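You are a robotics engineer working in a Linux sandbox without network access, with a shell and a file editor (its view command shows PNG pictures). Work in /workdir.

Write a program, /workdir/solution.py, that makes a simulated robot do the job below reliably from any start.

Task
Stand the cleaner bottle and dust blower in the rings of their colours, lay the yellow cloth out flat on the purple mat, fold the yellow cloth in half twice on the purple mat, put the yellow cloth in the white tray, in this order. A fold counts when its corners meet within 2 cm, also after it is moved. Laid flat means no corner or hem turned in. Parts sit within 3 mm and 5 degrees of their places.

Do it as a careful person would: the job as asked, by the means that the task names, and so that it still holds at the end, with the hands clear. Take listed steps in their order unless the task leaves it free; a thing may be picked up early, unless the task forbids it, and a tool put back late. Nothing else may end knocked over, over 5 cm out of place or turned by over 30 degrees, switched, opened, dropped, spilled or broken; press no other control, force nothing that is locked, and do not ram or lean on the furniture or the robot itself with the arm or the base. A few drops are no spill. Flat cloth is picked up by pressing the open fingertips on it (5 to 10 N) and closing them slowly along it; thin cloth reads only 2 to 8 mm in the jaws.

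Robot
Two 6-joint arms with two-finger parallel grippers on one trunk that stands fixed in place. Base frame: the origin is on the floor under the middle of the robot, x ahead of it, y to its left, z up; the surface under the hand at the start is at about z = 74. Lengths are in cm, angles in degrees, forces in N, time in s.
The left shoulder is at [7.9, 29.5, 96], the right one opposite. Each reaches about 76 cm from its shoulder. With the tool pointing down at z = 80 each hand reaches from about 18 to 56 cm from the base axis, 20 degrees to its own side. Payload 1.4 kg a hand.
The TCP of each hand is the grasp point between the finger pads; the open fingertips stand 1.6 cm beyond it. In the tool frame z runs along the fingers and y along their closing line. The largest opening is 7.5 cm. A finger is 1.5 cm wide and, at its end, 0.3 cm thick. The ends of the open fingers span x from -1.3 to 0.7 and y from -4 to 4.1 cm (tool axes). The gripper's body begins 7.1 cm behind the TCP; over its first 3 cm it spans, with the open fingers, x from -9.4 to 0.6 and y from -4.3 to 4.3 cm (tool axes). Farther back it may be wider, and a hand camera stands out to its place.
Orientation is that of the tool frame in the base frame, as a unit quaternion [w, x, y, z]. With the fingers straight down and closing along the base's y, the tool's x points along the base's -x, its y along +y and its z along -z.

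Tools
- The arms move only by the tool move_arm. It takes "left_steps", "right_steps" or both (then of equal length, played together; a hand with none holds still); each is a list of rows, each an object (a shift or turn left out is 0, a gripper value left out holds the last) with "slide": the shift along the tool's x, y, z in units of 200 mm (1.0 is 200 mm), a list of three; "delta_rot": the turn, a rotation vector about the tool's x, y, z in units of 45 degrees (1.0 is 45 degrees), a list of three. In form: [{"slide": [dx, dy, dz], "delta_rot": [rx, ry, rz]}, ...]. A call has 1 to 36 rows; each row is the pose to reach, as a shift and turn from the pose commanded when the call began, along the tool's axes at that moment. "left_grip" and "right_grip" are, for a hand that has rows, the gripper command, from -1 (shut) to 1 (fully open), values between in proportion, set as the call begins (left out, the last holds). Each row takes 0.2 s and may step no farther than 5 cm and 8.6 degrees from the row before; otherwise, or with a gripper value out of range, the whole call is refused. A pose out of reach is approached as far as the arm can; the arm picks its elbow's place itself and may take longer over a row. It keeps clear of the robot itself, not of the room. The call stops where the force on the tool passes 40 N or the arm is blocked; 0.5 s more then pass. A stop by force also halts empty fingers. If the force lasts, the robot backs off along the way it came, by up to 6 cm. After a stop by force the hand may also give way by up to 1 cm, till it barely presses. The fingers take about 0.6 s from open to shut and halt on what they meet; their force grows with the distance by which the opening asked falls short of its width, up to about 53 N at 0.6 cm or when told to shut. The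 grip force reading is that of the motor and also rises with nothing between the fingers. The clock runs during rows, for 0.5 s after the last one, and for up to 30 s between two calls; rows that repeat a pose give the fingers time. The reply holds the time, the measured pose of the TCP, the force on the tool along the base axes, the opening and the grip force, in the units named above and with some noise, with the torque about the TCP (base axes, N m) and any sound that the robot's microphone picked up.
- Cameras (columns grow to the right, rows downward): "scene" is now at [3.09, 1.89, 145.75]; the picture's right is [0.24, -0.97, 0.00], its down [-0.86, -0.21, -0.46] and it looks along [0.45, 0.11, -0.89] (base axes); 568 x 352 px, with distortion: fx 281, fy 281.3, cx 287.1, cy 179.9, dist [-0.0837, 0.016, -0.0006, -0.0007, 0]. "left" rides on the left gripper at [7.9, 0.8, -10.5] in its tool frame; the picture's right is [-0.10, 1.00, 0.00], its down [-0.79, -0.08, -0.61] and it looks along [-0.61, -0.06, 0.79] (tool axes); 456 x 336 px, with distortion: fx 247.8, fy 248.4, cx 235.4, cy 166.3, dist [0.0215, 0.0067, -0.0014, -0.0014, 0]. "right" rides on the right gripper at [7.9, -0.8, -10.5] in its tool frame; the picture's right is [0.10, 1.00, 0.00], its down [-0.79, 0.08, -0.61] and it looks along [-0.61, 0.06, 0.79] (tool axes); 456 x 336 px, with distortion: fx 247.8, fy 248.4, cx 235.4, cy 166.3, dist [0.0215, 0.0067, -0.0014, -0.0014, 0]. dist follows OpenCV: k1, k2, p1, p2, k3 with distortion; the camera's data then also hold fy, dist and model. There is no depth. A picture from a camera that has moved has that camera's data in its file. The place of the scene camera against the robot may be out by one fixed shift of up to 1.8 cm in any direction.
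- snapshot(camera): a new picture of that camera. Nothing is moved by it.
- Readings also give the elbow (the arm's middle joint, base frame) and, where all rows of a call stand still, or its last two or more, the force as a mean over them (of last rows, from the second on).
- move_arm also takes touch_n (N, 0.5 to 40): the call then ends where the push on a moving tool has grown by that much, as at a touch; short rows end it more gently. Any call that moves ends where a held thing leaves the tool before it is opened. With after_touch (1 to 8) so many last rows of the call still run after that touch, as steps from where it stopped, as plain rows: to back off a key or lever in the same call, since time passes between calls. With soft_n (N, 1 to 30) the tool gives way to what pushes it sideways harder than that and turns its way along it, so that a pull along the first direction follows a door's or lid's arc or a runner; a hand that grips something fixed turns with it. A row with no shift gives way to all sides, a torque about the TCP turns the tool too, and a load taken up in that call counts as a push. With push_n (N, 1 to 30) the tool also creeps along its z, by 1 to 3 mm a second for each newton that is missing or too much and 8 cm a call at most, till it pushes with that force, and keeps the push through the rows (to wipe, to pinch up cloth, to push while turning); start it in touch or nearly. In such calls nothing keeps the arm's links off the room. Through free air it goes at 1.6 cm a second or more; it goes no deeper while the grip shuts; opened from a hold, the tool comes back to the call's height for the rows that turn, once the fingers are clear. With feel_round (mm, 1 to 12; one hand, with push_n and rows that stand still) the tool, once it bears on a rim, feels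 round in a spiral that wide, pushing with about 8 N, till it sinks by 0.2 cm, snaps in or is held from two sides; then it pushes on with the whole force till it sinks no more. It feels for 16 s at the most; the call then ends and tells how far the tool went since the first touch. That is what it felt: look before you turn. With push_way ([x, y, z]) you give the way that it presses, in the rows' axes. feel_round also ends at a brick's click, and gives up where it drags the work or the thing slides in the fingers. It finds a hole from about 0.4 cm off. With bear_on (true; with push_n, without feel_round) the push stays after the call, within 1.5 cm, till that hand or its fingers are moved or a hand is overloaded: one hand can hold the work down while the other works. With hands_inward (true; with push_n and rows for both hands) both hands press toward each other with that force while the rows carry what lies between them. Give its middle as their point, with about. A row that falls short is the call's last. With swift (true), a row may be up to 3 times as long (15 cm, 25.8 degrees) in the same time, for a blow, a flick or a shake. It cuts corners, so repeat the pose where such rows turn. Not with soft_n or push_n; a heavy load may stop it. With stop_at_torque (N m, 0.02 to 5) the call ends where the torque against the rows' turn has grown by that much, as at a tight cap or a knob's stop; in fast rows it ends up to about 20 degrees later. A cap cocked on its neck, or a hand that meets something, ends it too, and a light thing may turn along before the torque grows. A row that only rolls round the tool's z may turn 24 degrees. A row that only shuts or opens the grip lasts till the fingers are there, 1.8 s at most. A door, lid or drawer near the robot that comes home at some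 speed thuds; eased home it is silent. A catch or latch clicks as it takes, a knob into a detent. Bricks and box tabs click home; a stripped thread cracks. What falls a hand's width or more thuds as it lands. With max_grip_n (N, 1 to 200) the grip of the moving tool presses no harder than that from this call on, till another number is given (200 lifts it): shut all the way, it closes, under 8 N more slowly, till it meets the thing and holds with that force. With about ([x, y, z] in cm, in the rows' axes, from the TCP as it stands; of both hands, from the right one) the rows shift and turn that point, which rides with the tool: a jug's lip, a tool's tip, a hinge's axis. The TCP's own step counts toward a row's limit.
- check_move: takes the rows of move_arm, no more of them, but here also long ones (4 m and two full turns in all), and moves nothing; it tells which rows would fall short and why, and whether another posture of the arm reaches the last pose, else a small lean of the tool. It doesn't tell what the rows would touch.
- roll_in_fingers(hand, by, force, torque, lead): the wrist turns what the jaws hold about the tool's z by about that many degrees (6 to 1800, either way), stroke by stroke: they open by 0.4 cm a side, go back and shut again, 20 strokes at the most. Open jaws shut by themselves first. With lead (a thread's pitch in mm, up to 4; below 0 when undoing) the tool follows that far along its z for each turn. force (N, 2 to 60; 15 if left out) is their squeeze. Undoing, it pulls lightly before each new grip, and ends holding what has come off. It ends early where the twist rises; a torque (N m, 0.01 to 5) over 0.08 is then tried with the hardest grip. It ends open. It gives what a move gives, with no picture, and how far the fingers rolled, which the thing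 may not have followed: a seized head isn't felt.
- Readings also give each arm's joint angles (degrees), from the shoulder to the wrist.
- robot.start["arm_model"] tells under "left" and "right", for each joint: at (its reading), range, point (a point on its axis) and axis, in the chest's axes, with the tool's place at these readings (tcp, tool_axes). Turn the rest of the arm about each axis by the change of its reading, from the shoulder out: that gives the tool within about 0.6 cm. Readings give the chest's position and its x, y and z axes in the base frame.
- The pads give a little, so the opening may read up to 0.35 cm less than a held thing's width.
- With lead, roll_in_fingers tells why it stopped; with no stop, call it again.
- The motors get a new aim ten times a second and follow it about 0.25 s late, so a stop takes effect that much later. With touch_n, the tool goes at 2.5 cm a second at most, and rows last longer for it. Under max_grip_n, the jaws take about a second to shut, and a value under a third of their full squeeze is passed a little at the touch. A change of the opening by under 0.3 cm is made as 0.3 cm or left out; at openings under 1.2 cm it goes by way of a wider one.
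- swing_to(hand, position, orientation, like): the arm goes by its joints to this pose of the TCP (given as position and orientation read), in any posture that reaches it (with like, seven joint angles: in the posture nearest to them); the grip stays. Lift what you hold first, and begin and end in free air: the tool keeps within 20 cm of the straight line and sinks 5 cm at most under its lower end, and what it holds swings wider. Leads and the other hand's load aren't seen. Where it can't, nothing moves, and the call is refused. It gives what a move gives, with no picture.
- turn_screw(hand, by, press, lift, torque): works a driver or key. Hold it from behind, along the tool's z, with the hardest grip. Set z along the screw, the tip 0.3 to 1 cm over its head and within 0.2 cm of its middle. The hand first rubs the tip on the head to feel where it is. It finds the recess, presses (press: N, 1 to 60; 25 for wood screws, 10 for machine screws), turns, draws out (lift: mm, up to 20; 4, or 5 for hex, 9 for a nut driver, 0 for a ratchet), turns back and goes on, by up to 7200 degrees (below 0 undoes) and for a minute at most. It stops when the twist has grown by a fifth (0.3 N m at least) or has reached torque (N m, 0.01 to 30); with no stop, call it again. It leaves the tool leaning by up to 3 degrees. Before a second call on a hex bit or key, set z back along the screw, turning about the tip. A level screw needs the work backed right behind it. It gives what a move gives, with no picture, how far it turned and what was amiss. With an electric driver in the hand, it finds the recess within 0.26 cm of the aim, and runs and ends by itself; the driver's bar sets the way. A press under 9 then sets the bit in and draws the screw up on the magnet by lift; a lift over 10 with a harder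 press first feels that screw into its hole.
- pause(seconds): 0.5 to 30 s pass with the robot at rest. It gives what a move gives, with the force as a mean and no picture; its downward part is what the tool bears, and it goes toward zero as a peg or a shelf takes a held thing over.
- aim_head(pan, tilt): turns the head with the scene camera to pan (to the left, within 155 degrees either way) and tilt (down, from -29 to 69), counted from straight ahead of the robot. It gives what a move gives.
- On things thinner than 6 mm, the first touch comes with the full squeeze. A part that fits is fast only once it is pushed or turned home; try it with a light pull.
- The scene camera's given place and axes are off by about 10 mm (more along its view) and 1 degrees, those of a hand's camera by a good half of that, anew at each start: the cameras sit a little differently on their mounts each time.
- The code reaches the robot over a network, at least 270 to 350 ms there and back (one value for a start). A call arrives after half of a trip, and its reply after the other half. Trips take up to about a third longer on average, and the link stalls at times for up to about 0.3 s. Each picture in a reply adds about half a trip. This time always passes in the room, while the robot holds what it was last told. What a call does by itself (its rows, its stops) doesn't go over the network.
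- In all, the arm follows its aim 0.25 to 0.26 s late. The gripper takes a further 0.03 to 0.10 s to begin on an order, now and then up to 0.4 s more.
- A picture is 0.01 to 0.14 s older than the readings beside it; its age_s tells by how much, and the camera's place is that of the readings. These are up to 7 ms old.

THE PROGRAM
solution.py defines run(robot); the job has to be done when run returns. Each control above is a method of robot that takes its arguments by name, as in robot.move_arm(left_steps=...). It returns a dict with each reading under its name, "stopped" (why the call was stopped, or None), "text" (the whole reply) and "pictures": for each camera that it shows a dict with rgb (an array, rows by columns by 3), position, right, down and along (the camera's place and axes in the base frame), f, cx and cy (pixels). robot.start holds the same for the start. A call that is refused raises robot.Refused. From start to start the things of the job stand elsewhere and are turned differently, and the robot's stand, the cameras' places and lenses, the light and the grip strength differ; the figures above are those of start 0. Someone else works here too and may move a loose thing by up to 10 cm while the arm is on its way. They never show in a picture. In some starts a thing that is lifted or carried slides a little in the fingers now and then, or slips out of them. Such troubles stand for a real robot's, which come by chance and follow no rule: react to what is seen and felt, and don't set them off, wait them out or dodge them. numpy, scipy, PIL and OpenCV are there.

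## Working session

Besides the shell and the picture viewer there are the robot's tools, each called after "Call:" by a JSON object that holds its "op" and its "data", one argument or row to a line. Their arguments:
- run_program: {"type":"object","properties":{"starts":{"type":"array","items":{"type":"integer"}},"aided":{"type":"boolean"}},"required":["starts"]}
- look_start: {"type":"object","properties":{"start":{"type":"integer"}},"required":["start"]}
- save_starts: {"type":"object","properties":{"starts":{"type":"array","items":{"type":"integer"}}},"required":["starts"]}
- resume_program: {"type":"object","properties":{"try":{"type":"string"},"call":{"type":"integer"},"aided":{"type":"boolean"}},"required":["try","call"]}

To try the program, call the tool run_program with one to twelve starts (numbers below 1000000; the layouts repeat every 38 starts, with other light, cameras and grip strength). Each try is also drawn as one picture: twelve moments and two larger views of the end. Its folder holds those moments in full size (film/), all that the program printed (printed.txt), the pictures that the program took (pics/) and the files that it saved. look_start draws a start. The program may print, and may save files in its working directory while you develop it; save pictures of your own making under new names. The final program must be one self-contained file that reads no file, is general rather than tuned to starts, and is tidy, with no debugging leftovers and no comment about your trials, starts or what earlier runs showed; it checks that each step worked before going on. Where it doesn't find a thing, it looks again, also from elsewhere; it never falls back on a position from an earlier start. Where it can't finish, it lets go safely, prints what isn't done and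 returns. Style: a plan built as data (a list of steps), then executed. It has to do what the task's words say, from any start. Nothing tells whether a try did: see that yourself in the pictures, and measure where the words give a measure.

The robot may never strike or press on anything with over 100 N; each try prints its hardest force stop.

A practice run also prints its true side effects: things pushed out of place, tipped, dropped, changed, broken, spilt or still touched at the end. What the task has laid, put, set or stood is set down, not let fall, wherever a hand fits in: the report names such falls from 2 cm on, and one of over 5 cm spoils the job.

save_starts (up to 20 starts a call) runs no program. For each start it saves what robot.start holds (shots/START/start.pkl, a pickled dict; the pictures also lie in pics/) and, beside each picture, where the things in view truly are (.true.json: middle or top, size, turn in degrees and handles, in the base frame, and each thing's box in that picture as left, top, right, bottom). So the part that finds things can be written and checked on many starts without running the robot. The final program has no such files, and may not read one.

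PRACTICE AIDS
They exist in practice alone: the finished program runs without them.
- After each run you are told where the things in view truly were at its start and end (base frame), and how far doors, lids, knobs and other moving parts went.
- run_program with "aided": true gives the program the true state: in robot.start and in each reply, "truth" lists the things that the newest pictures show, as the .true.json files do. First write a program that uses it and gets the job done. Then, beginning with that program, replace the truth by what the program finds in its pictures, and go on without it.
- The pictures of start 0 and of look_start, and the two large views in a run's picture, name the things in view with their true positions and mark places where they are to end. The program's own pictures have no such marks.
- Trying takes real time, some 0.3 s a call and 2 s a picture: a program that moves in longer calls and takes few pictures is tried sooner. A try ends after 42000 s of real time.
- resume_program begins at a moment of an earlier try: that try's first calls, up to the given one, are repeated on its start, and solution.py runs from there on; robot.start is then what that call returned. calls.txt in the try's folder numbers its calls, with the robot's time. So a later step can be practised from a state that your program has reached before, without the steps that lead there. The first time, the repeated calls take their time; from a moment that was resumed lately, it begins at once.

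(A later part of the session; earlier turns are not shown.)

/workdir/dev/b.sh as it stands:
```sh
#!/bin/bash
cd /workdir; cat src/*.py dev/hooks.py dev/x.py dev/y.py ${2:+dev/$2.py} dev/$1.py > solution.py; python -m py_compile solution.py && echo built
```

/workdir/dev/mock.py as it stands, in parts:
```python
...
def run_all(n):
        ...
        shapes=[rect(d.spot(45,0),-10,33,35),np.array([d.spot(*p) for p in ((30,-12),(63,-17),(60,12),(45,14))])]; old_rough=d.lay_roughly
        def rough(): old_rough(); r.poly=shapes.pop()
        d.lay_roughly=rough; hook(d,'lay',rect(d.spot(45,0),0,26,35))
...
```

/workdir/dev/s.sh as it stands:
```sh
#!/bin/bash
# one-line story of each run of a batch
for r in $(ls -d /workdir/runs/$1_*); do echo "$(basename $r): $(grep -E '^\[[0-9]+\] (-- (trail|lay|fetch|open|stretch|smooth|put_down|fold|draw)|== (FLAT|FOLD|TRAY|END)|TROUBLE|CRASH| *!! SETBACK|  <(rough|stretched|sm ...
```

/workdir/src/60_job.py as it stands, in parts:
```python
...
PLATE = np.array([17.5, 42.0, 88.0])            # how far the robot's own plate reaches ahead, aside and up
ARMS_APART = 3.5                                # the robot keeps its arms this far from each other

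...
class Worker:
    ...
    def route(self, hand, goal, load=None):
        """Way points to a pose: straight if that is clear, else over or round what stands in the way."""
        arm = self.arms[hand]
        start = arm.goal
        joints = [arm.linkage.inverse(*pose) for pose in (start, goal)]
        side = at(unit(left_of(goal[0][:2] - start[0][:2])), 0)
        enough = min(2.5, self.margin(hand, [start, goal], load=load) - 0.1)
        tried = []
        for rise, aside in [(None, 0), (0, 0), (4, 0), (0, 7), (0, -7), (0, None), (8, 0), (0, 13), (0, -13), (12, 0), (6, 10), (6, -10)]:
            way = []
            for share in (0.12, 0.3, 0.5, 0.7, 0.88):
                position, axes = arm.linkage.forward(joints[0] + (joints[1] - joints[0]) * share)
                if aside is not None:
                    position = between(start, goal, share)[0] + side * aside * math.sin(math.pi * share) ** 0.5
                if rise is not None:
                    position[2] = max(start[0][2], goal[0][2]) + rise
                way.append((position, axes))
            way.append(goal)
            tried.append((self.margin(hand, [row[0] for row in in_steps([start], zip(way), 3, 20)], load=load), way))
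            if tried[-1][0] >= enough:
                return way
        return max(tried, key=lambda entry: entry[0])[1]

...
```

```bash
cd /workdir && python - <<'EOF'
p='src/60_job.py'; s=open(p).read()
a="        for rise, aside in [(None, 0), (0, 0), (4, 0), (0, 7), (0, -7), (0, None), (8, 0), (0, 13), (0, -13), (12, 0), (6, 10), (6, -10)]:\n"
assert a in s
s=s.replace(a,"        for rise, aside in DETOURS:\n")
s=s.replace("ARMS_APART = 3.5 ","""# How far a way rises over its higher end and swerves to its left; None leaves that to the joints.
DETOURS = [(None, 0), (0, 0), (4, 0), (None, 5), (None, -5), (0, 7), (0, -7), (0, None), (8, 0), (0, 13), (0, -13), (12, 0), (6, 10), (6, -10)]
ARMS_APART = 3.5 """)
open(p,'w').write(s)
EOF
sed -i 's/r.poly=shapes.pop()/r.poly=shapes.pop() if len(shapes)>1 else shapes[0]/' dev/mock.py; python dev/mock.py SMFT 9 5 2 28 2>&1 | cut -c1-150 | grep -v ' ok ' | head -50; bash dev/b.sh e30
```

```text
start 9 mat [49.6  3.6] tray [-14.   38.3]
   flat True
start 5 mat [59.6  3.6] tray [-14.   38.3]
   flat True
     hover<match_hems<fold_once<step {'room': '-0.4@14/17'}
     press<match_hems<fold_once<step {'room': '-0.2@0/1'}
     press<match_hems<fold_once<step {'room': '-0.2@1/3'}
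     bear_down<settle<press<match_hems<fold_once<step {'room': '-0.2@0/4'}
     bear_down<settle<press<match_hems<fold_once<step {'room': '-0.2@0/4'}
     bear_down<slide<match_hems<fold_once<step {'room': '-0.2@1/3'}
     bear_down<slide<match_hems<fold_once<step {'room': '-0.2@0/1'}
     rise<match_hems<fold_once<step {'room': '-0.2@1/3'}
start 2 mat [49.6  8.6] tray [-14.   38.3]
   flat True
     park<overview<survey_bench<lying<match_hems<fold_once<step {'left free': '-0.4@11/16'}
start 28 mat [54.6  8.6] tray [-9.6 20.1]
     press<pinch<lay_by_hem<<lambda><step {'left free': '-0.4@0/1'}
     press<pinch<lay_by_hem<<lambda><step {'left free': '-0.5@2/3'}
     bear_down<settle<press<pinch<lay_by_hem<<lambda><step {'left free': '-0.5@0/4'}
     bear_down<settle<press<pinch<lay_by_hem<<lambda><step {'left free': '-0.5@0/4'}
     bear_down<pinch<lay_by_hem<<lambda><step {'left free': '-0.5@0/8'}
     pinch<lay_by_hem<<lambda><step {'left free': '-0.5@0/2'}
     hover<lay_by_hem<<lambda><step {'left free': '-0.6@24/26'}
     press<pinch<lay_by_hem<<lambda><step {'left free': '-1.3@0/1'}
     press<pinch<lay_by_hem<<lambda><step {'left free': '-1.3@2/3'}
     bear_down<settle<press<pinch<lay_by_hem<<lambda><step {'left free': '-1.3@0/4'}
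     bear_down<settle<press<pinch<lay_by_hem<<lambda><step {'left free': '-1.3@0/4'}
     bear_down<pinch<lay_by_hem<<lambda><step {'left free': '-2.4@0/8'}
     pinch<lay_by_hem<<lambda><step {'left free': '-1.5@0/2'}
     carry_pair<lay<g<lay_by_hem<<lambda><step {'left free': '-1.4@0/28'}
     hover<lay_by_hem<<lambda><step {'left free': '-0.6@24/26'}
     press<pinch<lay_by_hem<<lambda><step {'left free': '-1.3@0/1'}
     press<pinch<lay_by_hem<<lambda><step {'left free': '-1.3@2/3'}
     bear_down<settle<press<pinch<lay_by_hem<<lambda><step {'left free': '-1.3@0/4'}
     bear_down<settle<press<pinch<lay_by_hem<<lambda><step {'left free': '-1.3@0/4'}
     bear_down<pinch<lay_by_hem<<lambda><step {'left free': '-2.4@0/8'}
     pinch<lay_by_hem<<lambda><step {'left free': '-1.5@0/2'}
     carry_pair<lay<g<lay_by_hem<<lambda><step {'left free': '-1.4@0/28'}
     bear_down<slide<stretch<<lambda><step {'left free': '-2.3@7/10'}
     bear_down<slide<stretch<<lambda><step {'left free': '-2.3@0/1'}
     bear_down<slide<stretch<<lambda><step {'left free': '-2.2@0/2'}
     bear_down<slide<stretch<<lambda><step {'left free': '-2.2@0/1'}
     rise<stretch<<lambda><step {'left free': '-1.6@1/4'}
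   not reached
   not reached
     hover<stretch<<lambda><step {'room': '-0.2@15/17'}
     bear_down<smooth<<lambda><step {'left free': '-0.3@0/3'}
   flat True
built
```

Call:
{"op": "run_program", "data": {
  "starts": [0,4,6,7,10,11,15,16,18,19,20,22],
  "aided": true
}}

```text
start 0: the program ran to its end; ended at 767 s after 356 calls; force stops 0; side effects: none; picture: runs/120_start0/film.png
truly, at the start (base frame, cm): blue screen cleaner bottle middle [42.9, 16.1, 81.2], turned -69.0 degrees; red dust blower middle [60.9, 7.5, 80.4], turned 2.0 degrees; yellow cloth middle [43.9, -23.8, 75.8], its own corners [[37.6, -19.3, 74.1], [36.0, -30.8, 74.1], [51.3, -24.1, 74.1], [43.5, -15.6, 74.5]], 25% lying open; purple mat top [54.6, 8.6, 74.0], turned -90.0 degrees; white tray top [36.8, 46.9, 74.4], turned -90.0 degrees; white tray middle [40.6, 46.9, 75.8], turned -90.0 degrees
truly, at the end (base frame, cm): blue screen cleaner bottle middle [52.9, 51.8, 81.6], turned -22.0 degrees; red dust blower middle [53.0, 41.7, 80.8], turned 39.0 degrees; yellow cloth middle [36.1, 45.4, 74.8], its own corners [[27.2, 36.8, 75.2], [27.5, 39.0, 75.5], [26.7, 38.2, 74.5], [27.2, 37.0, 75.0]], 26% lying open; purple mat top [54.6, 8.6, 74.0], turned -90.0 degrees; white tray top [36.8, 46.9, 74.4], turned -90.0 degrees; white tray middle [40.6, 46.9, 75.8], turned -90.0 degrees; disk holder middle [37.6, 74.8, 75.6], turned -90.0 degrees

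start 4: the program ran to its end; ended at 1255 s after 547 calls; force stops 0; side effects: none; picture: runs/120_start4/film.png
truly, at the start (base frame, cm): blue screen cleaner bottle middle [49.1, 24.4, 81.2], turned 36.0 degrees; red dust blower middle [50.1, 7.2, 80.4], turned 51.0 degrees; yellow cloth middle [43.5, -26.6, 75.7], its own corners [[40.3, -21.2, 74.1], [33.9, -28.8, 74.3], [50.4, -29.6, 74.1], [47.3, -19.0, 74.1]], 27% lying open; purple mat top [54.6, 8.6, 74.0], turned -90.0 degrees; white tray top [36.8, 46.9, 74.4], turned -90.0 degrees; white tray middle [40.6, 46.9, 75.8], turned -90.0 degrees; red-taped hard disk middle [37.6, 74.8, 79.6], turned -90.0 degrees; disk holder middle [37.6, 74.8, 75.6], turned -90.0 degrees
truly, at the end (base frame, cm): blue screen cleaner bottle middle [53.0, 51.9, 81.6], turned 69.0 degrees; red dust blower middle [53.0, 42.1, 80.8], turned 93.0 degrees; yellow cloth middle [48.9, 4.4, 74.1], its own corners [[31.0, -12.8, 74.2], [32.0, 22.3, 75.2], [67.2, 21.6, 74.7], [66.3, -13.5, 74.8]], 100% lying open; purple mat top [54.6, 8.6, 74.0], turned -90.0 degrees; white tray top [36.8, 46.9, 74.4], turned -90.0 degrees; white tray middle [40.6, 46.9, 75.8], turned -90.0 degrees; disk holder middle [37.6, 74.8, 75.6], turned -90.0 degrees
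Stopped: the yellow cloth does not lie flat. Not done: lay the yellow cloth flat on the mat; fold the yellow cloth in half; fold the yellow cloth in half again; put the yellow cloth in the tray.

start 6: the program ran to its end; ended at 1111 s after 451 calls; force stops 0; side effects: none; picture: runs/120_start6/film.png
truly, at the start (base frame, cm): blue screen cleaner bottle middle [49.2, 10.1, 81.2], turned 89.0 degrees; red dust blower middle [37.9, 0.4, 80.4], turned 87.0 degrees; yellow cloth middle [39.1, -34.7, 75.8], its own corners [[34.4, -30.3, 74.1], [31.2, -40.1, 74.1], [46.5, -34.6, 74.1], [38.6, -27.0, 74.7]], 25% lying open; purple mat top [49.6, -1.4, 74.0], turned -90.0 degrees; white tray top [31.8, 36.9, 74.4], turned -90.0 degrees; white tray middle [35.6, 36.9, 75.8], turned -90.0 degrees; red-taped hard disk middle [32.6, 64.8, 79.6], turned -90.0 degrees; disk holder middle [32.6, 64.8, 75.6], turned -90.0 degrees; hard disk middle [32.6, 78.2, 80.4], turned -90.0 degrees; blue hold-down bar middle [32.6, 84.8, 86.1], turned -90.0 degrees; disk dock middle [32.6, 84.8, 80.7], turned -90.0 degrees
truly, at the end (base frame, cm): blue screen cleaner bottle middle [48.1, 41.8, 81.6], turned 133.0 degrees; red dust blower middle [48.1, 31.8, 80.8], turned 164.0 degrees; yellow cloth middle [31.7, 36.7, 75.0], its own corners [[23.9, 28.0, 75.9], [24.0, 27.9, 74.5], [23.0, 29.3, 76.0], [22.8, 29.9, 75.2]], 26% lying open; purple mat top [49.6, -1.4, 74.0], turned -90.0 degrees; white tray top [31.8, 36.9, 74.4], turned -90.0 degrees; white tray middle [35.6, 36.9, 75.8], turned -90.0 degrees; red-taped hard disk middle [32.6, 64.8, 79.6], turned -90.0 degrees; disk holder middle [32.6, 64.8, 75.6], turned -90.0 degrees

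start 7: the program ran to its end; ended at 1660 s after 611 calls; force stops 0; side effects: none; picture: runs/120_start7/film.png
truly, at the start (base frame, cm): blue screen cleaner bottle middle [50.0, 16.2, 81.2], turned -26.0 degrees; red dust blower middle [31.4, 22.7, 80.4], turned 3.0 degrees; yellow cloth middle [47.6, -32.1, 75.9], its own corners [[46.0, -26.2, 74.1], [38.4, -33.7, 74.1], [53.2, -36.9, 74.1], [50.0, -25.2, 74.6]], 25% lying open; purple mat top [49.6, 3.6, 74.0], turned -90.0 degrees; white tray top [31.8, 41.9, 74.4], turned -90.0 degrees; white tray middle [35.6, 41.9, 75.8], turned -90.0 degrees; red-taped hard disk middle [32.6, 69.8, 79.6], turned -90.0 degrees; disk holder middle [32.6, 69.8, 75.6], turned -90.0 degrees; hard disk middle [32.6, 83.2, 80.4], turned -90.0 degrees
truly, at the end (base frame, cm): blue screen cleaner bottle middle [47.9, 47.0, 81.6], turned 14.0 degrees; red dust blower middle [48.1, 37.0, 80.8], turned 74.0 degrees; yellow cloth middle [45.7, -0.2, 74.3], its own corners [[58.7, 15.0, 74.4], [59.4, -17.2, 75.7], [26.1, -14.7, 75.5], [31.0, 19.5, 74.1]], 92% lying open; purple mat top [49.6, 3.6, 74.0], turned -90.0 degrees; white tray top [31.8, 41.9, 74.4], turned -90.0 degrees; white tray middle [35.6, 41.9, 75.8], turned -90.0 degrees; red-taped hard disk middle [32.6, 69.8, 79.6], turned -90.0 degrees; disk holder middle [32.6, 69.8, 75.6], turned -90.0 degrees
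Stopped: the yellow cloth does not lie flat. Not done: lay the yellow cloth flat on the mat; fold the yellow cloth in half; fold the yellow cloth in half again; put the yellow cloth in the tray.

start 10: the program ran to its end; ended at 1033 s after 449 calls; force stops 0; side effects: none; picture: runs/120_start10/film.png
truly, at the start (base frame, cm): blue screen cleaner bottle middle [44.1, 12.5, 81.2], turned 177.0 degrees; red dust blower middle [30.5, 4.4, 80.4], turned -28.0 degrees; yellow cloth middle [37.2, -32.0, 75.9], its own corners [[34.8, -26.1, 74.1], [27.2, -32.1, 74.5], [42.1, -36.5, 74.1], [40.3, -25.6, 74.1]], 25% lying open; purple mat top [49.6, 3.6, 74.0], turned -90.0 degrees; white tray top [31.8, 41.9, 74.4], turned -90.0 degrees; white tray middle [35.6, 41.9, 75.8], turned -90.0 degrees; red-taped hard disk middle [32.6, 69.8, 79.6], turned -90.0 degrees; disk holder middle [32.6, 69.8, 75.6], turned -90.0 degrees
truly, at the end (base frame, cm): blue screen cleaner bottle middle [48.1, 47.0, 81.6], turned -131.0 degrees; red dust blower middle [47.9, 37.0, 80.8], turned 37.0 degrees; yellow cloth middle [42.1, 4.0, 74.4], its own corners [[47.6, -12.4, 75.4], [47.4, -12.6, 74.1], [24.8, 6.6, 74.1], [25.1, 6.6, 74.3]], 46% lying open; purple mat top [49.6, 3.6, 74.0], turned -90.0 degrees; white tray top [31.8, 41.9, 74.4], turned -90.0 degrees; white tray middle [35.6, 41.9, 75.8], turned -90.0 degrees; red-taped hard disk middle [32.6, 69.8, 79.6], turned -90.0 degrees; disk holder middle [32.6, 69.8, 75.6], turned -90.0 degrees
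Stopped: the yellow cloth is not where it was seen. Not done: fold the yellow cloth in half again; put the yellow cloth in the tray.

start 11: the program ran to its end; ended at 928 s after 442 calls; force stops 0; side effects: none; picture: runs/120_start11/film.png
truly, at the start (base frame, cm): blue screen cleaner bottle middle [43.2, -5.4, 81.2], turned 118.0 degrees; red dust blower middle [47.1, 7.5, 80.4], turned 110.0 degrees; yellow cloth middle [51.2, -30.3, 75.8], its own corners [[46.8, -26.7, 74.1], [43.6, -37.5, 74.9], [58.3, -29.8, 74.1], [52.0, -20.6, 74.1]], 28% lying open; purple mat top [59.6, 3.6, 74.0], turned -90.0 degrees; white tray top [41.8, 41.9, 74.4], turned -90.0 degrees; white tray middle [45.6, 41.9, 75.8], turned -90.0 degrees; red-taped hard disk middle [42.6, 69.8, 79.6], turned -90.0 degrees; disk holder middle [42.6, 69.8, 75.6], turned -90.0 degrees; hard disk middle [42.6, 83.2, 80.4], turned -90.0 degrees
truly, at the end (base frame, cm): blue screen cleaner bottle middle [58.2, 47.0, 81.6], turned 177.0 degrees; red dust blower middle [57.9, 37.0, 80.8], turned 145.0 degrees; yellow cloth middle [42.4, 42.1, 74.9], its own corners [[33.9, 32.9, 74.8], [35.6, 32.5, 74.5], [38.2, 32.5, 75.6], [33.3, 34.4, 74.5]], 26% lying open; purple mat top [59.6, 3.6, 74.0], turned -90.0 degrees; white tray top [41.8, 41.9, 74.4], turned -90.0 degrees; white tray middle [45.6, 41.9, 75.8], turned -90.0 degrees; red-taped hard disk middle [42.6, 69.8, 79.6], turned -90.0 degrees; disk holder middle [42.6, 69.8, 75.6], turned -90.0 degrees

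start 15: the program ran to its end; ended at 1989 s after 857 calls; force stops 0; side effects: none; picture: runs/120_start15/film.png
truly, at the start (base frame, cm): blue screen cleaner bottle middle [34.6, 6.7, 81.2], turned 166.0 degrees; red dust blower middle [48.5, 23.0, 80.4], turned -149.0 degrees; yellow cloth middle [43.8, -31.4, 75.9], its own corners [[38.5, -28.1, 74.1], [37.3, -38.5, 74.1], [50.0, -32.6, 75.0], [43.6, -22.2, 74.1]], 25% lying open; purple mat top [49.6, 3.6, 74.0], turned -90.0 degrees; white tray top [31.8, 41.9, 74.4], turned -90.0 degrees; white tray middle [35.6, 41.9, 75.8], turned -90.0 degrees; red-taped hard disk middle [32.6, 69.8, 79.6], turned -90.0 degrees; disk holder middle [32.6, 69.8, 75.6], turned -90.0 degrees
truly, at the end (base frame, cm): blue screen cleaner bottle middle [48.1, 46.9, 81.6], turned -132.0 degrees; red dust blower middle [48.0, 36.9, 80.8], turned -114.0 degrees; yellow cloth middle [51.4, 3.6, 75.2], its own corners [[52.1, -8.4, 74.4], [55.7, -4.1, 74.8], [58.1, 4.7, 74.1], [47.6, -6.6, 76.1]], 31% lying open; purple mat top [49.6, 3.6, 74.0], turned -90.0 degrees; white tray top [31.8, 41.9, 74.4], turned -90.0 degrees; white tray middle [35.6, 41.9, 75.8], turned -90.0 degrees; red-taped hard disk middle [32.6, 69.8, 79.6], turned -90.0 degrees; disk holder middle [32.6, 69.8, 75.6], turned -90.0 degrees
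Stopped: the yellow cloth does not lie folded twice on the mat. Not done: fold the yellow cloth in half again; put the yellow cloth in the tray.

start 16: the program ran to its end; ended at 768 s after 352 calls; force stops 0; side effects: none; picture: runs/120_start16/film.png
truly, at the start (base frame, cm): blue screen cleaner bottle middle [39.9, -1.8, 81.2], turned -45.0 degrees; red dust blower middle [50.0, 15.9, 80.4], turned 114.0 degrees; yellow cloth middle [48.2, -30.5, 75.7], its own corners [[42.0, -26.9, 74.1], [42.2, -38.4, 74.1], [56.0, -29.6, 74.1], [46.7, -22.1, 74.4]], 28% lying open; purple mat top [49.6, 3.6, 74.0], turned -90.0 degrees; white tray top [31.8, 41.9, 74.4], turned -90.0 degrees; white tray middle [35.6, 41.9, 75.8], turned -90.0 degrees; red-taped hard disk middle [32.6, 69.8, 79.6], turned -90.0 degrees; disk holder middle [32.6, 69.8, 75.6], turned -90.0 degrees
truly, at the end (base frame, cm): blue screen cleaner bottle middle [48.2, 46.9, 81.6], turned 21.0 degrees; red dust blower middle [47.9, 36.9, 80.8], turned 158.0 degrees; yellow cloth middle [31.8, 41.6, 74.8], its own corners [[22.7, 33.0, 74.9], [23.8, 32.8, 74.5], [24.3, 33.1, 74.5], [23.1, 34.3, 75.9]], 27% lying open; purple mat top [49.6, 3.6, 74.0], turned -90.0 degrees; white tray top [31.7, 41.9, 74.4], turned -90.0 degrees; white tray middle [35.6, 41.9, 75.8], turned -90.0 degrees; red-taped hard disk middle [32.6, 69.8, 79.6], turned -90.0 degrees; disk holder middle [32.6, 69.8, 75.6], turned -90.0 degrees

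start 18: the program ran to its end; ended at 645 s after 291 calls; force stops 0; side effects: none; picture: runs/120_start18/film.png
truly, at the start (base frame, cm): blue screen cleaner bottle middle [47.0, 19.5, 81.2], turned 178.0 degrees; red dust blower middle [37.3, 13.3, 80.4], turned 15.0 degrees; yellow cloth middle [48.9, -26.8, 75.9], its own corners [[44.6, -23.1, 74.1], [39.8, -31.6, 74.3], [53.0, -29.8, 74.7], [48.4, -19.3, 74.8]], 25% lying open; purple mat top [54.6, 8.6, 74.0], turned -90.0 degrees; white tray top [36.8, 46.9, 74.4], turned -90.0 degrees; white tray middle [40.6, 46.9, 75.8], turned -90.0 degrees; red-taped hard disk middle [37.6, 74.8, 79.6], turned -90.0 degrees; disk holder middle [37.6, 74.8, 75.6], turned -90.0 degrees; hard disk middle [37.6, 88.2, 80.4], turned -90.0 degrees
truly, at the end (base frame, cm): blue screen cleaner bottle middle [53.1, 52.0, 81.6], turned -141.0 degrees; red dust blower middle [53.1, 42.0, 80.8], turned 60.0 degrees; yellow cloth middle [38.4, 43.8, 75.0], its own corners [[31.2, 34.5, 76.7], [31.9, 34.5, 76.9], [31.8, 34.9, 76.8], [31.4, 35.2, 74.5]], 25% lying open; purple mat top [54.6, 8.6, 74.0], turned -90.0 degrees; white tray top [36.8, 46.9, 74.4], turned -90.0 degrees; white tray middle [40.6, 46.9, 75.8], turned -90.0 degrees; disk holder middle [37.6, 74.8, 75.6], turned -90.0 degrees

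start 19: the program ran to its end; ended at 1014 s after 462 calls; force stops 0; side effects: none; picture: runs/120_start19/film.png
truly, at the start (base frame, cm): blue screen cleaner bottle middle [38.4, 24.7, 81.2], turned -97.0 degrees; red dust blower middle [31.0, 6.6, 80.4], turned -94.0 degrees; yellow cloth middle [48.4, -26.4, 75.9], its own corners [[44.4, -21.8, 74.1], [38.3, -30.5, 75.1], [56.9, -28.7, 74.1], [51.8, -18.6, 74.1]], 25% lying open; purple mat top [49.6, 8.6, 74.0], turned -90.0 degrees; white tray top [31.8, 46.9, 74.4], turned -90.0 degrees; white tray middle [35.6, 46.9, 75.8], turned -90.0 degrees
truly, at the end (base frame, cm): blue screen cleaner bottle middle [48.1, 52.0, 81.6], turned -59.0 degrees; red dust blower middle [48.1, 42.0, 80.8], turned -1.0 degrees; yellow cloth middle [33.3, 46.7, 75.0], its own corners [[26.5, 36.8, 75.3], [26.6, 36.8, 75.4], [26.1, 37.3, 75.3], [26.8, 38.4, 76.6]], 25% lying open; purple mat top [49.6, 8.6, 74.0], turned -90.0 degrees; white tray top [31.8, 46.9, 74.4], turned -90.0 degrees; white tray middle [35.6, 46.9, 75.8], turned -90.0 degrees; disk holder middle [32.6, 74.8, 75.6], turned -90.0 degrees

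start 20: the program ran to its end; ended at 666 s after 309 calls; force stops 0; side effects: none; picture: runs/120_start20/film.png
truly, at the start (base frame, cm): blue screen cleaner bottle middle [46.3, 17.3, 81.2], turned -64.0 degrees; red dust blower middle [37.2, 22.2, 80.4], turned 153.0 degrees; yellow cloth middle [39.8, -32.1, 75.8], its own corners [[36.9, -27.0, 74.1], [31.0, -35.6, 74.1], [44.9, -36.0, 74.1], [42.7, -24.6, 74.8]], 25% lying open; purple mat top [54.6, 3.6, 74.0], turned -90.0 degrees; white tray top [36.8, 41.9, 74.4], turned -90.0 degrees; white tray middle [40.6, 41.9, 75.8], turned -90.0 degrees; red-taped hard disk middle [37.6, 69.8, 79.6], turned -90.0 degrees; disk holder middle [37.6, 69.8, 75.6], turned -90.0 degrees
truly, at the end (base frame, cm): blue screen cleaner bottle middle [53.2, 46.9, 81.6], turned -26.0 degrees; red dust blower middle [53.0, 37.1, 80.8], turned 175.0 degrees; yellow cloth middle [37.0, 42.5, 74.8], its own corners [[28.9, 33.8, 74.8], [28.1, 34.1, 74.6], [28.2, 34.6, 74.5], [29.1, 34.2, 75.1]], 26% lying open; purple mat top [54.6, 3.6, 74.0], turned -90.0 degrees; white tray top [36.8, 41.9, 74.4], turned -90.0 degrees; white tray middle [40.6, 41.9, 75.8], turned -90.0 degrees; red-taped hard disk middle [37.6, 69.8, 79.6], turned -90.0 degrees; disk holder middle [37.6, 69.8, 75.6], turned -90.0 degrees

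start 22: the program ran to its end; ended at 1067 s after 475 calls; force stops 0; side effects: none; picture: runs/120_start22/film.png
truly, at the start (base frame, cm): blue screen cleaner bottle middle [49.5, 16.3, 81.2], turned -19.0 degrees; red dust blower middle [48.7, 8.2, 80.4], turned 113.0 degrees; yellow cloth middle [48.3, -28.3, 75.8], its own corners [[43.3, -25.4, 74.1], [41.0, -35.6, 74.2], [57.3, -26.9, 74.1], [46.2, -17.7, 75.0]], 29% lying open; white tray top [36.8, 46.9, 74.4], turned -90.0 degrees; white tray middle [40.6, 46.9, 75.8], turned -90.0 degrees
truly, at the end (base frame, cm): blue screen cleaner bottle middle [52.9, 51.8, 81.6], turned 70.0 degrees; red dust blower middle [53.0, 42.0, 80.8], turned 150.0 degrees; yellow cloth middle [41.1, 3.3, 74.5], its own corners [[45.5, -12.4, 74.6], [47.6, -12.8, 74.1], [24.2, 4.6, 74.4], [24.3, 4.9, 75.3]], 44% lying open; purple mat top [54.6, 8.6, 74.0], turned -90.0 degrees; white tray top [36.8, 46.9, 74.4], turned -90.0 degrees; white tray middle [40.6, 46.9, 75.8], turned -90.0 degrees; disk holder middle [37.6, 74.8, 75.6], turned -90.0 degrees
Stopped: the yellow cloth is not where it was seen. Not done: fold the yellow cloth in half again; put the yellow cloth in the tray.
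```

```bash
cd /workdir && bash dev/s.sh 120 700
```

```text
120_start0: OPEN T T R =0.64@144 R =0.79@159 Z-[8.00F] s30 =0.66@201 s21 =0.66@220 s30 =1.00@240 == FLAT fold_once == FOLD1 max 1.17  L 0.62 (0.0 -0.4 0.5) R 1.17 (1.0 0.1 0.6) fold_twice == FOLD2 max 1.69 (0.0 0.1 1.1) (0.1 -0.7 0.7) (0.2 -0.3 0.5) (-0.3 0.8 0.1) draw_into_tray == TRAY True max 2.24 (1.2 0.4 1.5) (-0.7 -0.6 1.2) (-0.6 -0.5 1.0) (0.1 0.6 0.5) == END 
120_start10: OPEN T T R =0.72@135 Z-[8.00F] s30 =0.98@177 == FLAT fold_once == FOLD1 max 1.03  L 0.81 (-0.3 -0.8 0.1) R 1.03 (0.9 -0.4 0.3) fold_twice !!is not where it was seen edge_offset<edge_near<pinch_layers<g put_down OPEN T T R =0.71@304 R =0.79@319 Z-[8.00F] s30 =0.82@358 s21 =0.98@377 == FLAT fold_once == FOLD1 max 1.57  L 0.54 (0.0 -0.5 0.2) R 1.57 (0.7 -0.2 1.4) fold_twice !!is not where it was seen edge_offset<edge_near<pinch_layers<g put_down == END 
120_start11: OPEN T T T T R =0.73@225 Z-[8.00F] s30 =0.96@265 s23 =0.96@290 s21 =0.99@309 s30 =1.00@330 == FLAT fold_once == FOLD1 max 2.14  L 2.14 (-0.1 -1.7 1.3) R 1.54 (1.1 -0.9 0.6) fold_twice == FOLD2 max 5.98 (3.1 -1.5 1.0) (-1.5 -0.0 0.4) (0.1 -0.6 0.1) (-1.7 2.0 0.1) draw_into_tray == TRAY True max 5.37 (1.2 -2.7 1.6) (-0.9 1.0 0.8) (-0.3 -0.6 0.5) (-0.0 2.4 0.5) == END 
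120_start15: OPEN T T R =0.62@218 T R =0.40@237 R =0.82@252 Z-[8.00F] s30 =0.64@291 s21 =0.66@311 s30 =0.99@329 == FLAT fold_once == FOLD1 max 0.62  L 0.46 (-0.2 -0.4 0.1) R 0.62 (0.6 -0.2 0.2) fold_twice == FOLD2 max 3.43 (1.8 -0.2 0.6) (0.5 -0.2 0.4) (-1.6 0.1 0.2) (-0.8 0.3 0.1) !!does not lie folded twice on the mat lying<lying<fold_twice<g put_down OPEN T T T !!did not come along carry<T<g<g put_down OPEN T !!did not come along carry<T<g<g put_down OPEN T T R =0.60@518 R =0.77@533 R =0.63@548 R =0.48@571 T R =0.56@598 OPEN !!the fingers came up empty pinch<g<take<take_heap put_down OPEN T T R =0.65@664 R =0.68@679 T R =0.44@698 R =0.81@713 Z-[8.00F] s30 =0.94@753 s21 =0.98@774 == FLAT fold_once == F
120_start16: OPEN T T R =0.79@147 Z-[8.00F] s30 =0.80@185 s21 =0.83@203 s01 =0.96@225 s21 =0.99@242 == FLAT fold_once == FOLD1 max 1.69  L 0.54 (-0.3 -0.5 0.0) R 1.69 (0.4 1.5 0.6) fold_twice == FOLD2 max 2.05 (-0.3 0.5 1.6) (-0.8 -0.5 0.5) (0.2 -0.4 0.1) (0.9 0.5 0.1) draw_into_tray == TRAY True max 2.20 (0.6 0.9 1.9) (-0.7 0.5 0.9) (-0.2 -0.6 0.5) (0.3 -0.8 0.5) == END 
120_start18: OPEN T T R =0.65@136 Z-[8.00F] s30 =0.73@175 s21 =0.94@195 s23 =1.00@215 == FLAT fold_once == FOLD1 max 2.20  L 2.20 (1.3 -1.4 1.1) R 0.75 (0.3 -0.7 0.2) fold_twice == FOLD2 max 3.18 (0.6 -0.6 0.8) (-0.4 -0.7 0.6) (-1.1 -0.6 0.1) (1.0 1.8 0.1) draw_into_tray == TRAY True max 2.55 (-0.0 -0.4 2.9) (0.2 -0.1 2.8) (-0.4 0.1 2.7) (0.2 0.4 0.5) == END 
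120_start19: OPEN T T R =0.92@204 Z-[8.00F] s30 =0.59@245 OPEN T T R =0.84@294 Z-[8.00F] s30 =0.97@335 s23 NOT REACHED s21 =1.00@354 == FLAT fold_once == FOLD1 max 1.85  L 0.86 (-0.2 -0.8 0.0) R 1.85 (1.1 0.1 1.5) fold_twice == FOLD2 max 1.96 (0.4 0.4 1.8) (-0.4 -0.7 0.3) (0.0 -0.5 0.2) (-0.0 0.8 0.1) draw_into_tray == TRAY True max 2.08 (1.1 0.4 2.6) (-0.4 -0.4 1.4) (-0.4 -0.3 1.3) (-0.2 0.3 1.3) == END 
120_start20: OPEN T T R =0.75@138 Z-[8.00F] s30 =0.80@178 s21 =0.90@195 s01 =1.00@216 == FLAT fold_once == FOLD1 max 0.85  L 0.30 (-0.2 0.2 0.0) R 0.85 (-0.8 0.1 0.0) fold_twice == FOLD2 max 1.03 (0.3 -0.1 0.7) (0.1 -0.4 0.4) (-0.4 -0.0 0.1) (-0.0 0.5 0.1) draw_into_tray == TRAY True max 1.15 (0.3 -0.4 1.1) (-0.1 -0.5 0.8) (-0.3 0.3 0.6) (0.1 0.6 0.5) == END 
120_start22: OPEN T T R =0.72@137 Z-[8.00F] s30 =0.99@175 == FLAT fold_once == FOLD1 max 1.66  L 1.64 (-1.1 -1.2 0.3) R 1.66 (-0.6 1.5 0.5) fold_twice !!is not where it was seen edge_offset<edge_near<pinch_layers<g put_down OPEN T T R =0.57@329 R =0.81@344 Z-[8.00F] s30 =0.98@385 == FLAT fold_once == FOLD1 max 1.10  L 1.10 (0.6 0.2 0.9) R 1.02 (-0.2 0.9 0.5) fold_twice !!is not where it was seen edge_offset<edge_near<pinch_layers<g put_down == END 
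120_start4: OPEN T T R =0.31@138 T R =0.40@157 R =0.86@172 Z-[8.00F] s30 =0.98@212 == FLAT fold_once == FOLD1 max 2.36  L 2.36 (0.6 2.3 0.0) R 1.68 (0.0 1.1 1.3) fold_twice == FOLD2 max 18.82 (-9.1 2.7 0.7) (-5.8 0.2 0.2) (5.2 -4.0 0.1) (9.6 1.0 0.1) !!does not lie folded twice on the mat lying<lying<fold_twice<g put_down OPEN T T R =0.67@327 R =0.81@342 Z-[8.00F] s30 =0.96@382 s30 =0.97@401 s01 =0.95@423 s21 =0.97@441 s23 =0.98@464 lay (1.00, 8.00) s21 =0.93@499 s23 =0.97@523 s01 =1.00@547 == FLAT == END 
120_start6: OPEN T T R =0.45@144 T R =0.71@163 R =0.63@178 T T R =0.36@214 T R =0.32@233 OPEN T T R =0.60@279 R =0.80@294 Z-[8.00F] s30 =0.85@333 s21 =0.93@353 s23 =0.99@375 == FLAT fold_once == FOLD1 max 1.91  L 1.91 (1.3 -0.8 1.2) R 1.27 (-0.9 -0.8 0.4) fold_twice == FOLD2 max 2.82 (-0.5 -0.3 2.6) (-0.7 0.9 2.0) (0.9 0.9 1.1) (0.3 -1.5 0.8) draw_into_tray == TRAY True max 2.44 (0.2 0.6 2.0) (-0.4 -0.8 1.9) (0.6 1.2 1.2) (-0.4 -1.0 0.5) == END 
120_start7: OPEN T T R =0.41@138 T R =0.51@157 OPEN T T R =0.46@204 T R =0.35@223 T T R =0.27@258 T R =0.50@277 T R =0.52@296 OPEN T T R =0.32@350 T R =0.51@369 OPEN T T T R =0.68@432 T R =0.51@451 OPEN T T R =0.60@498 R =0.83@513 Z[8.00F] s21 =0.76@551 s30 =0.87@569 s21 =0.87@588 s30 =0.92@611 == END 
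```

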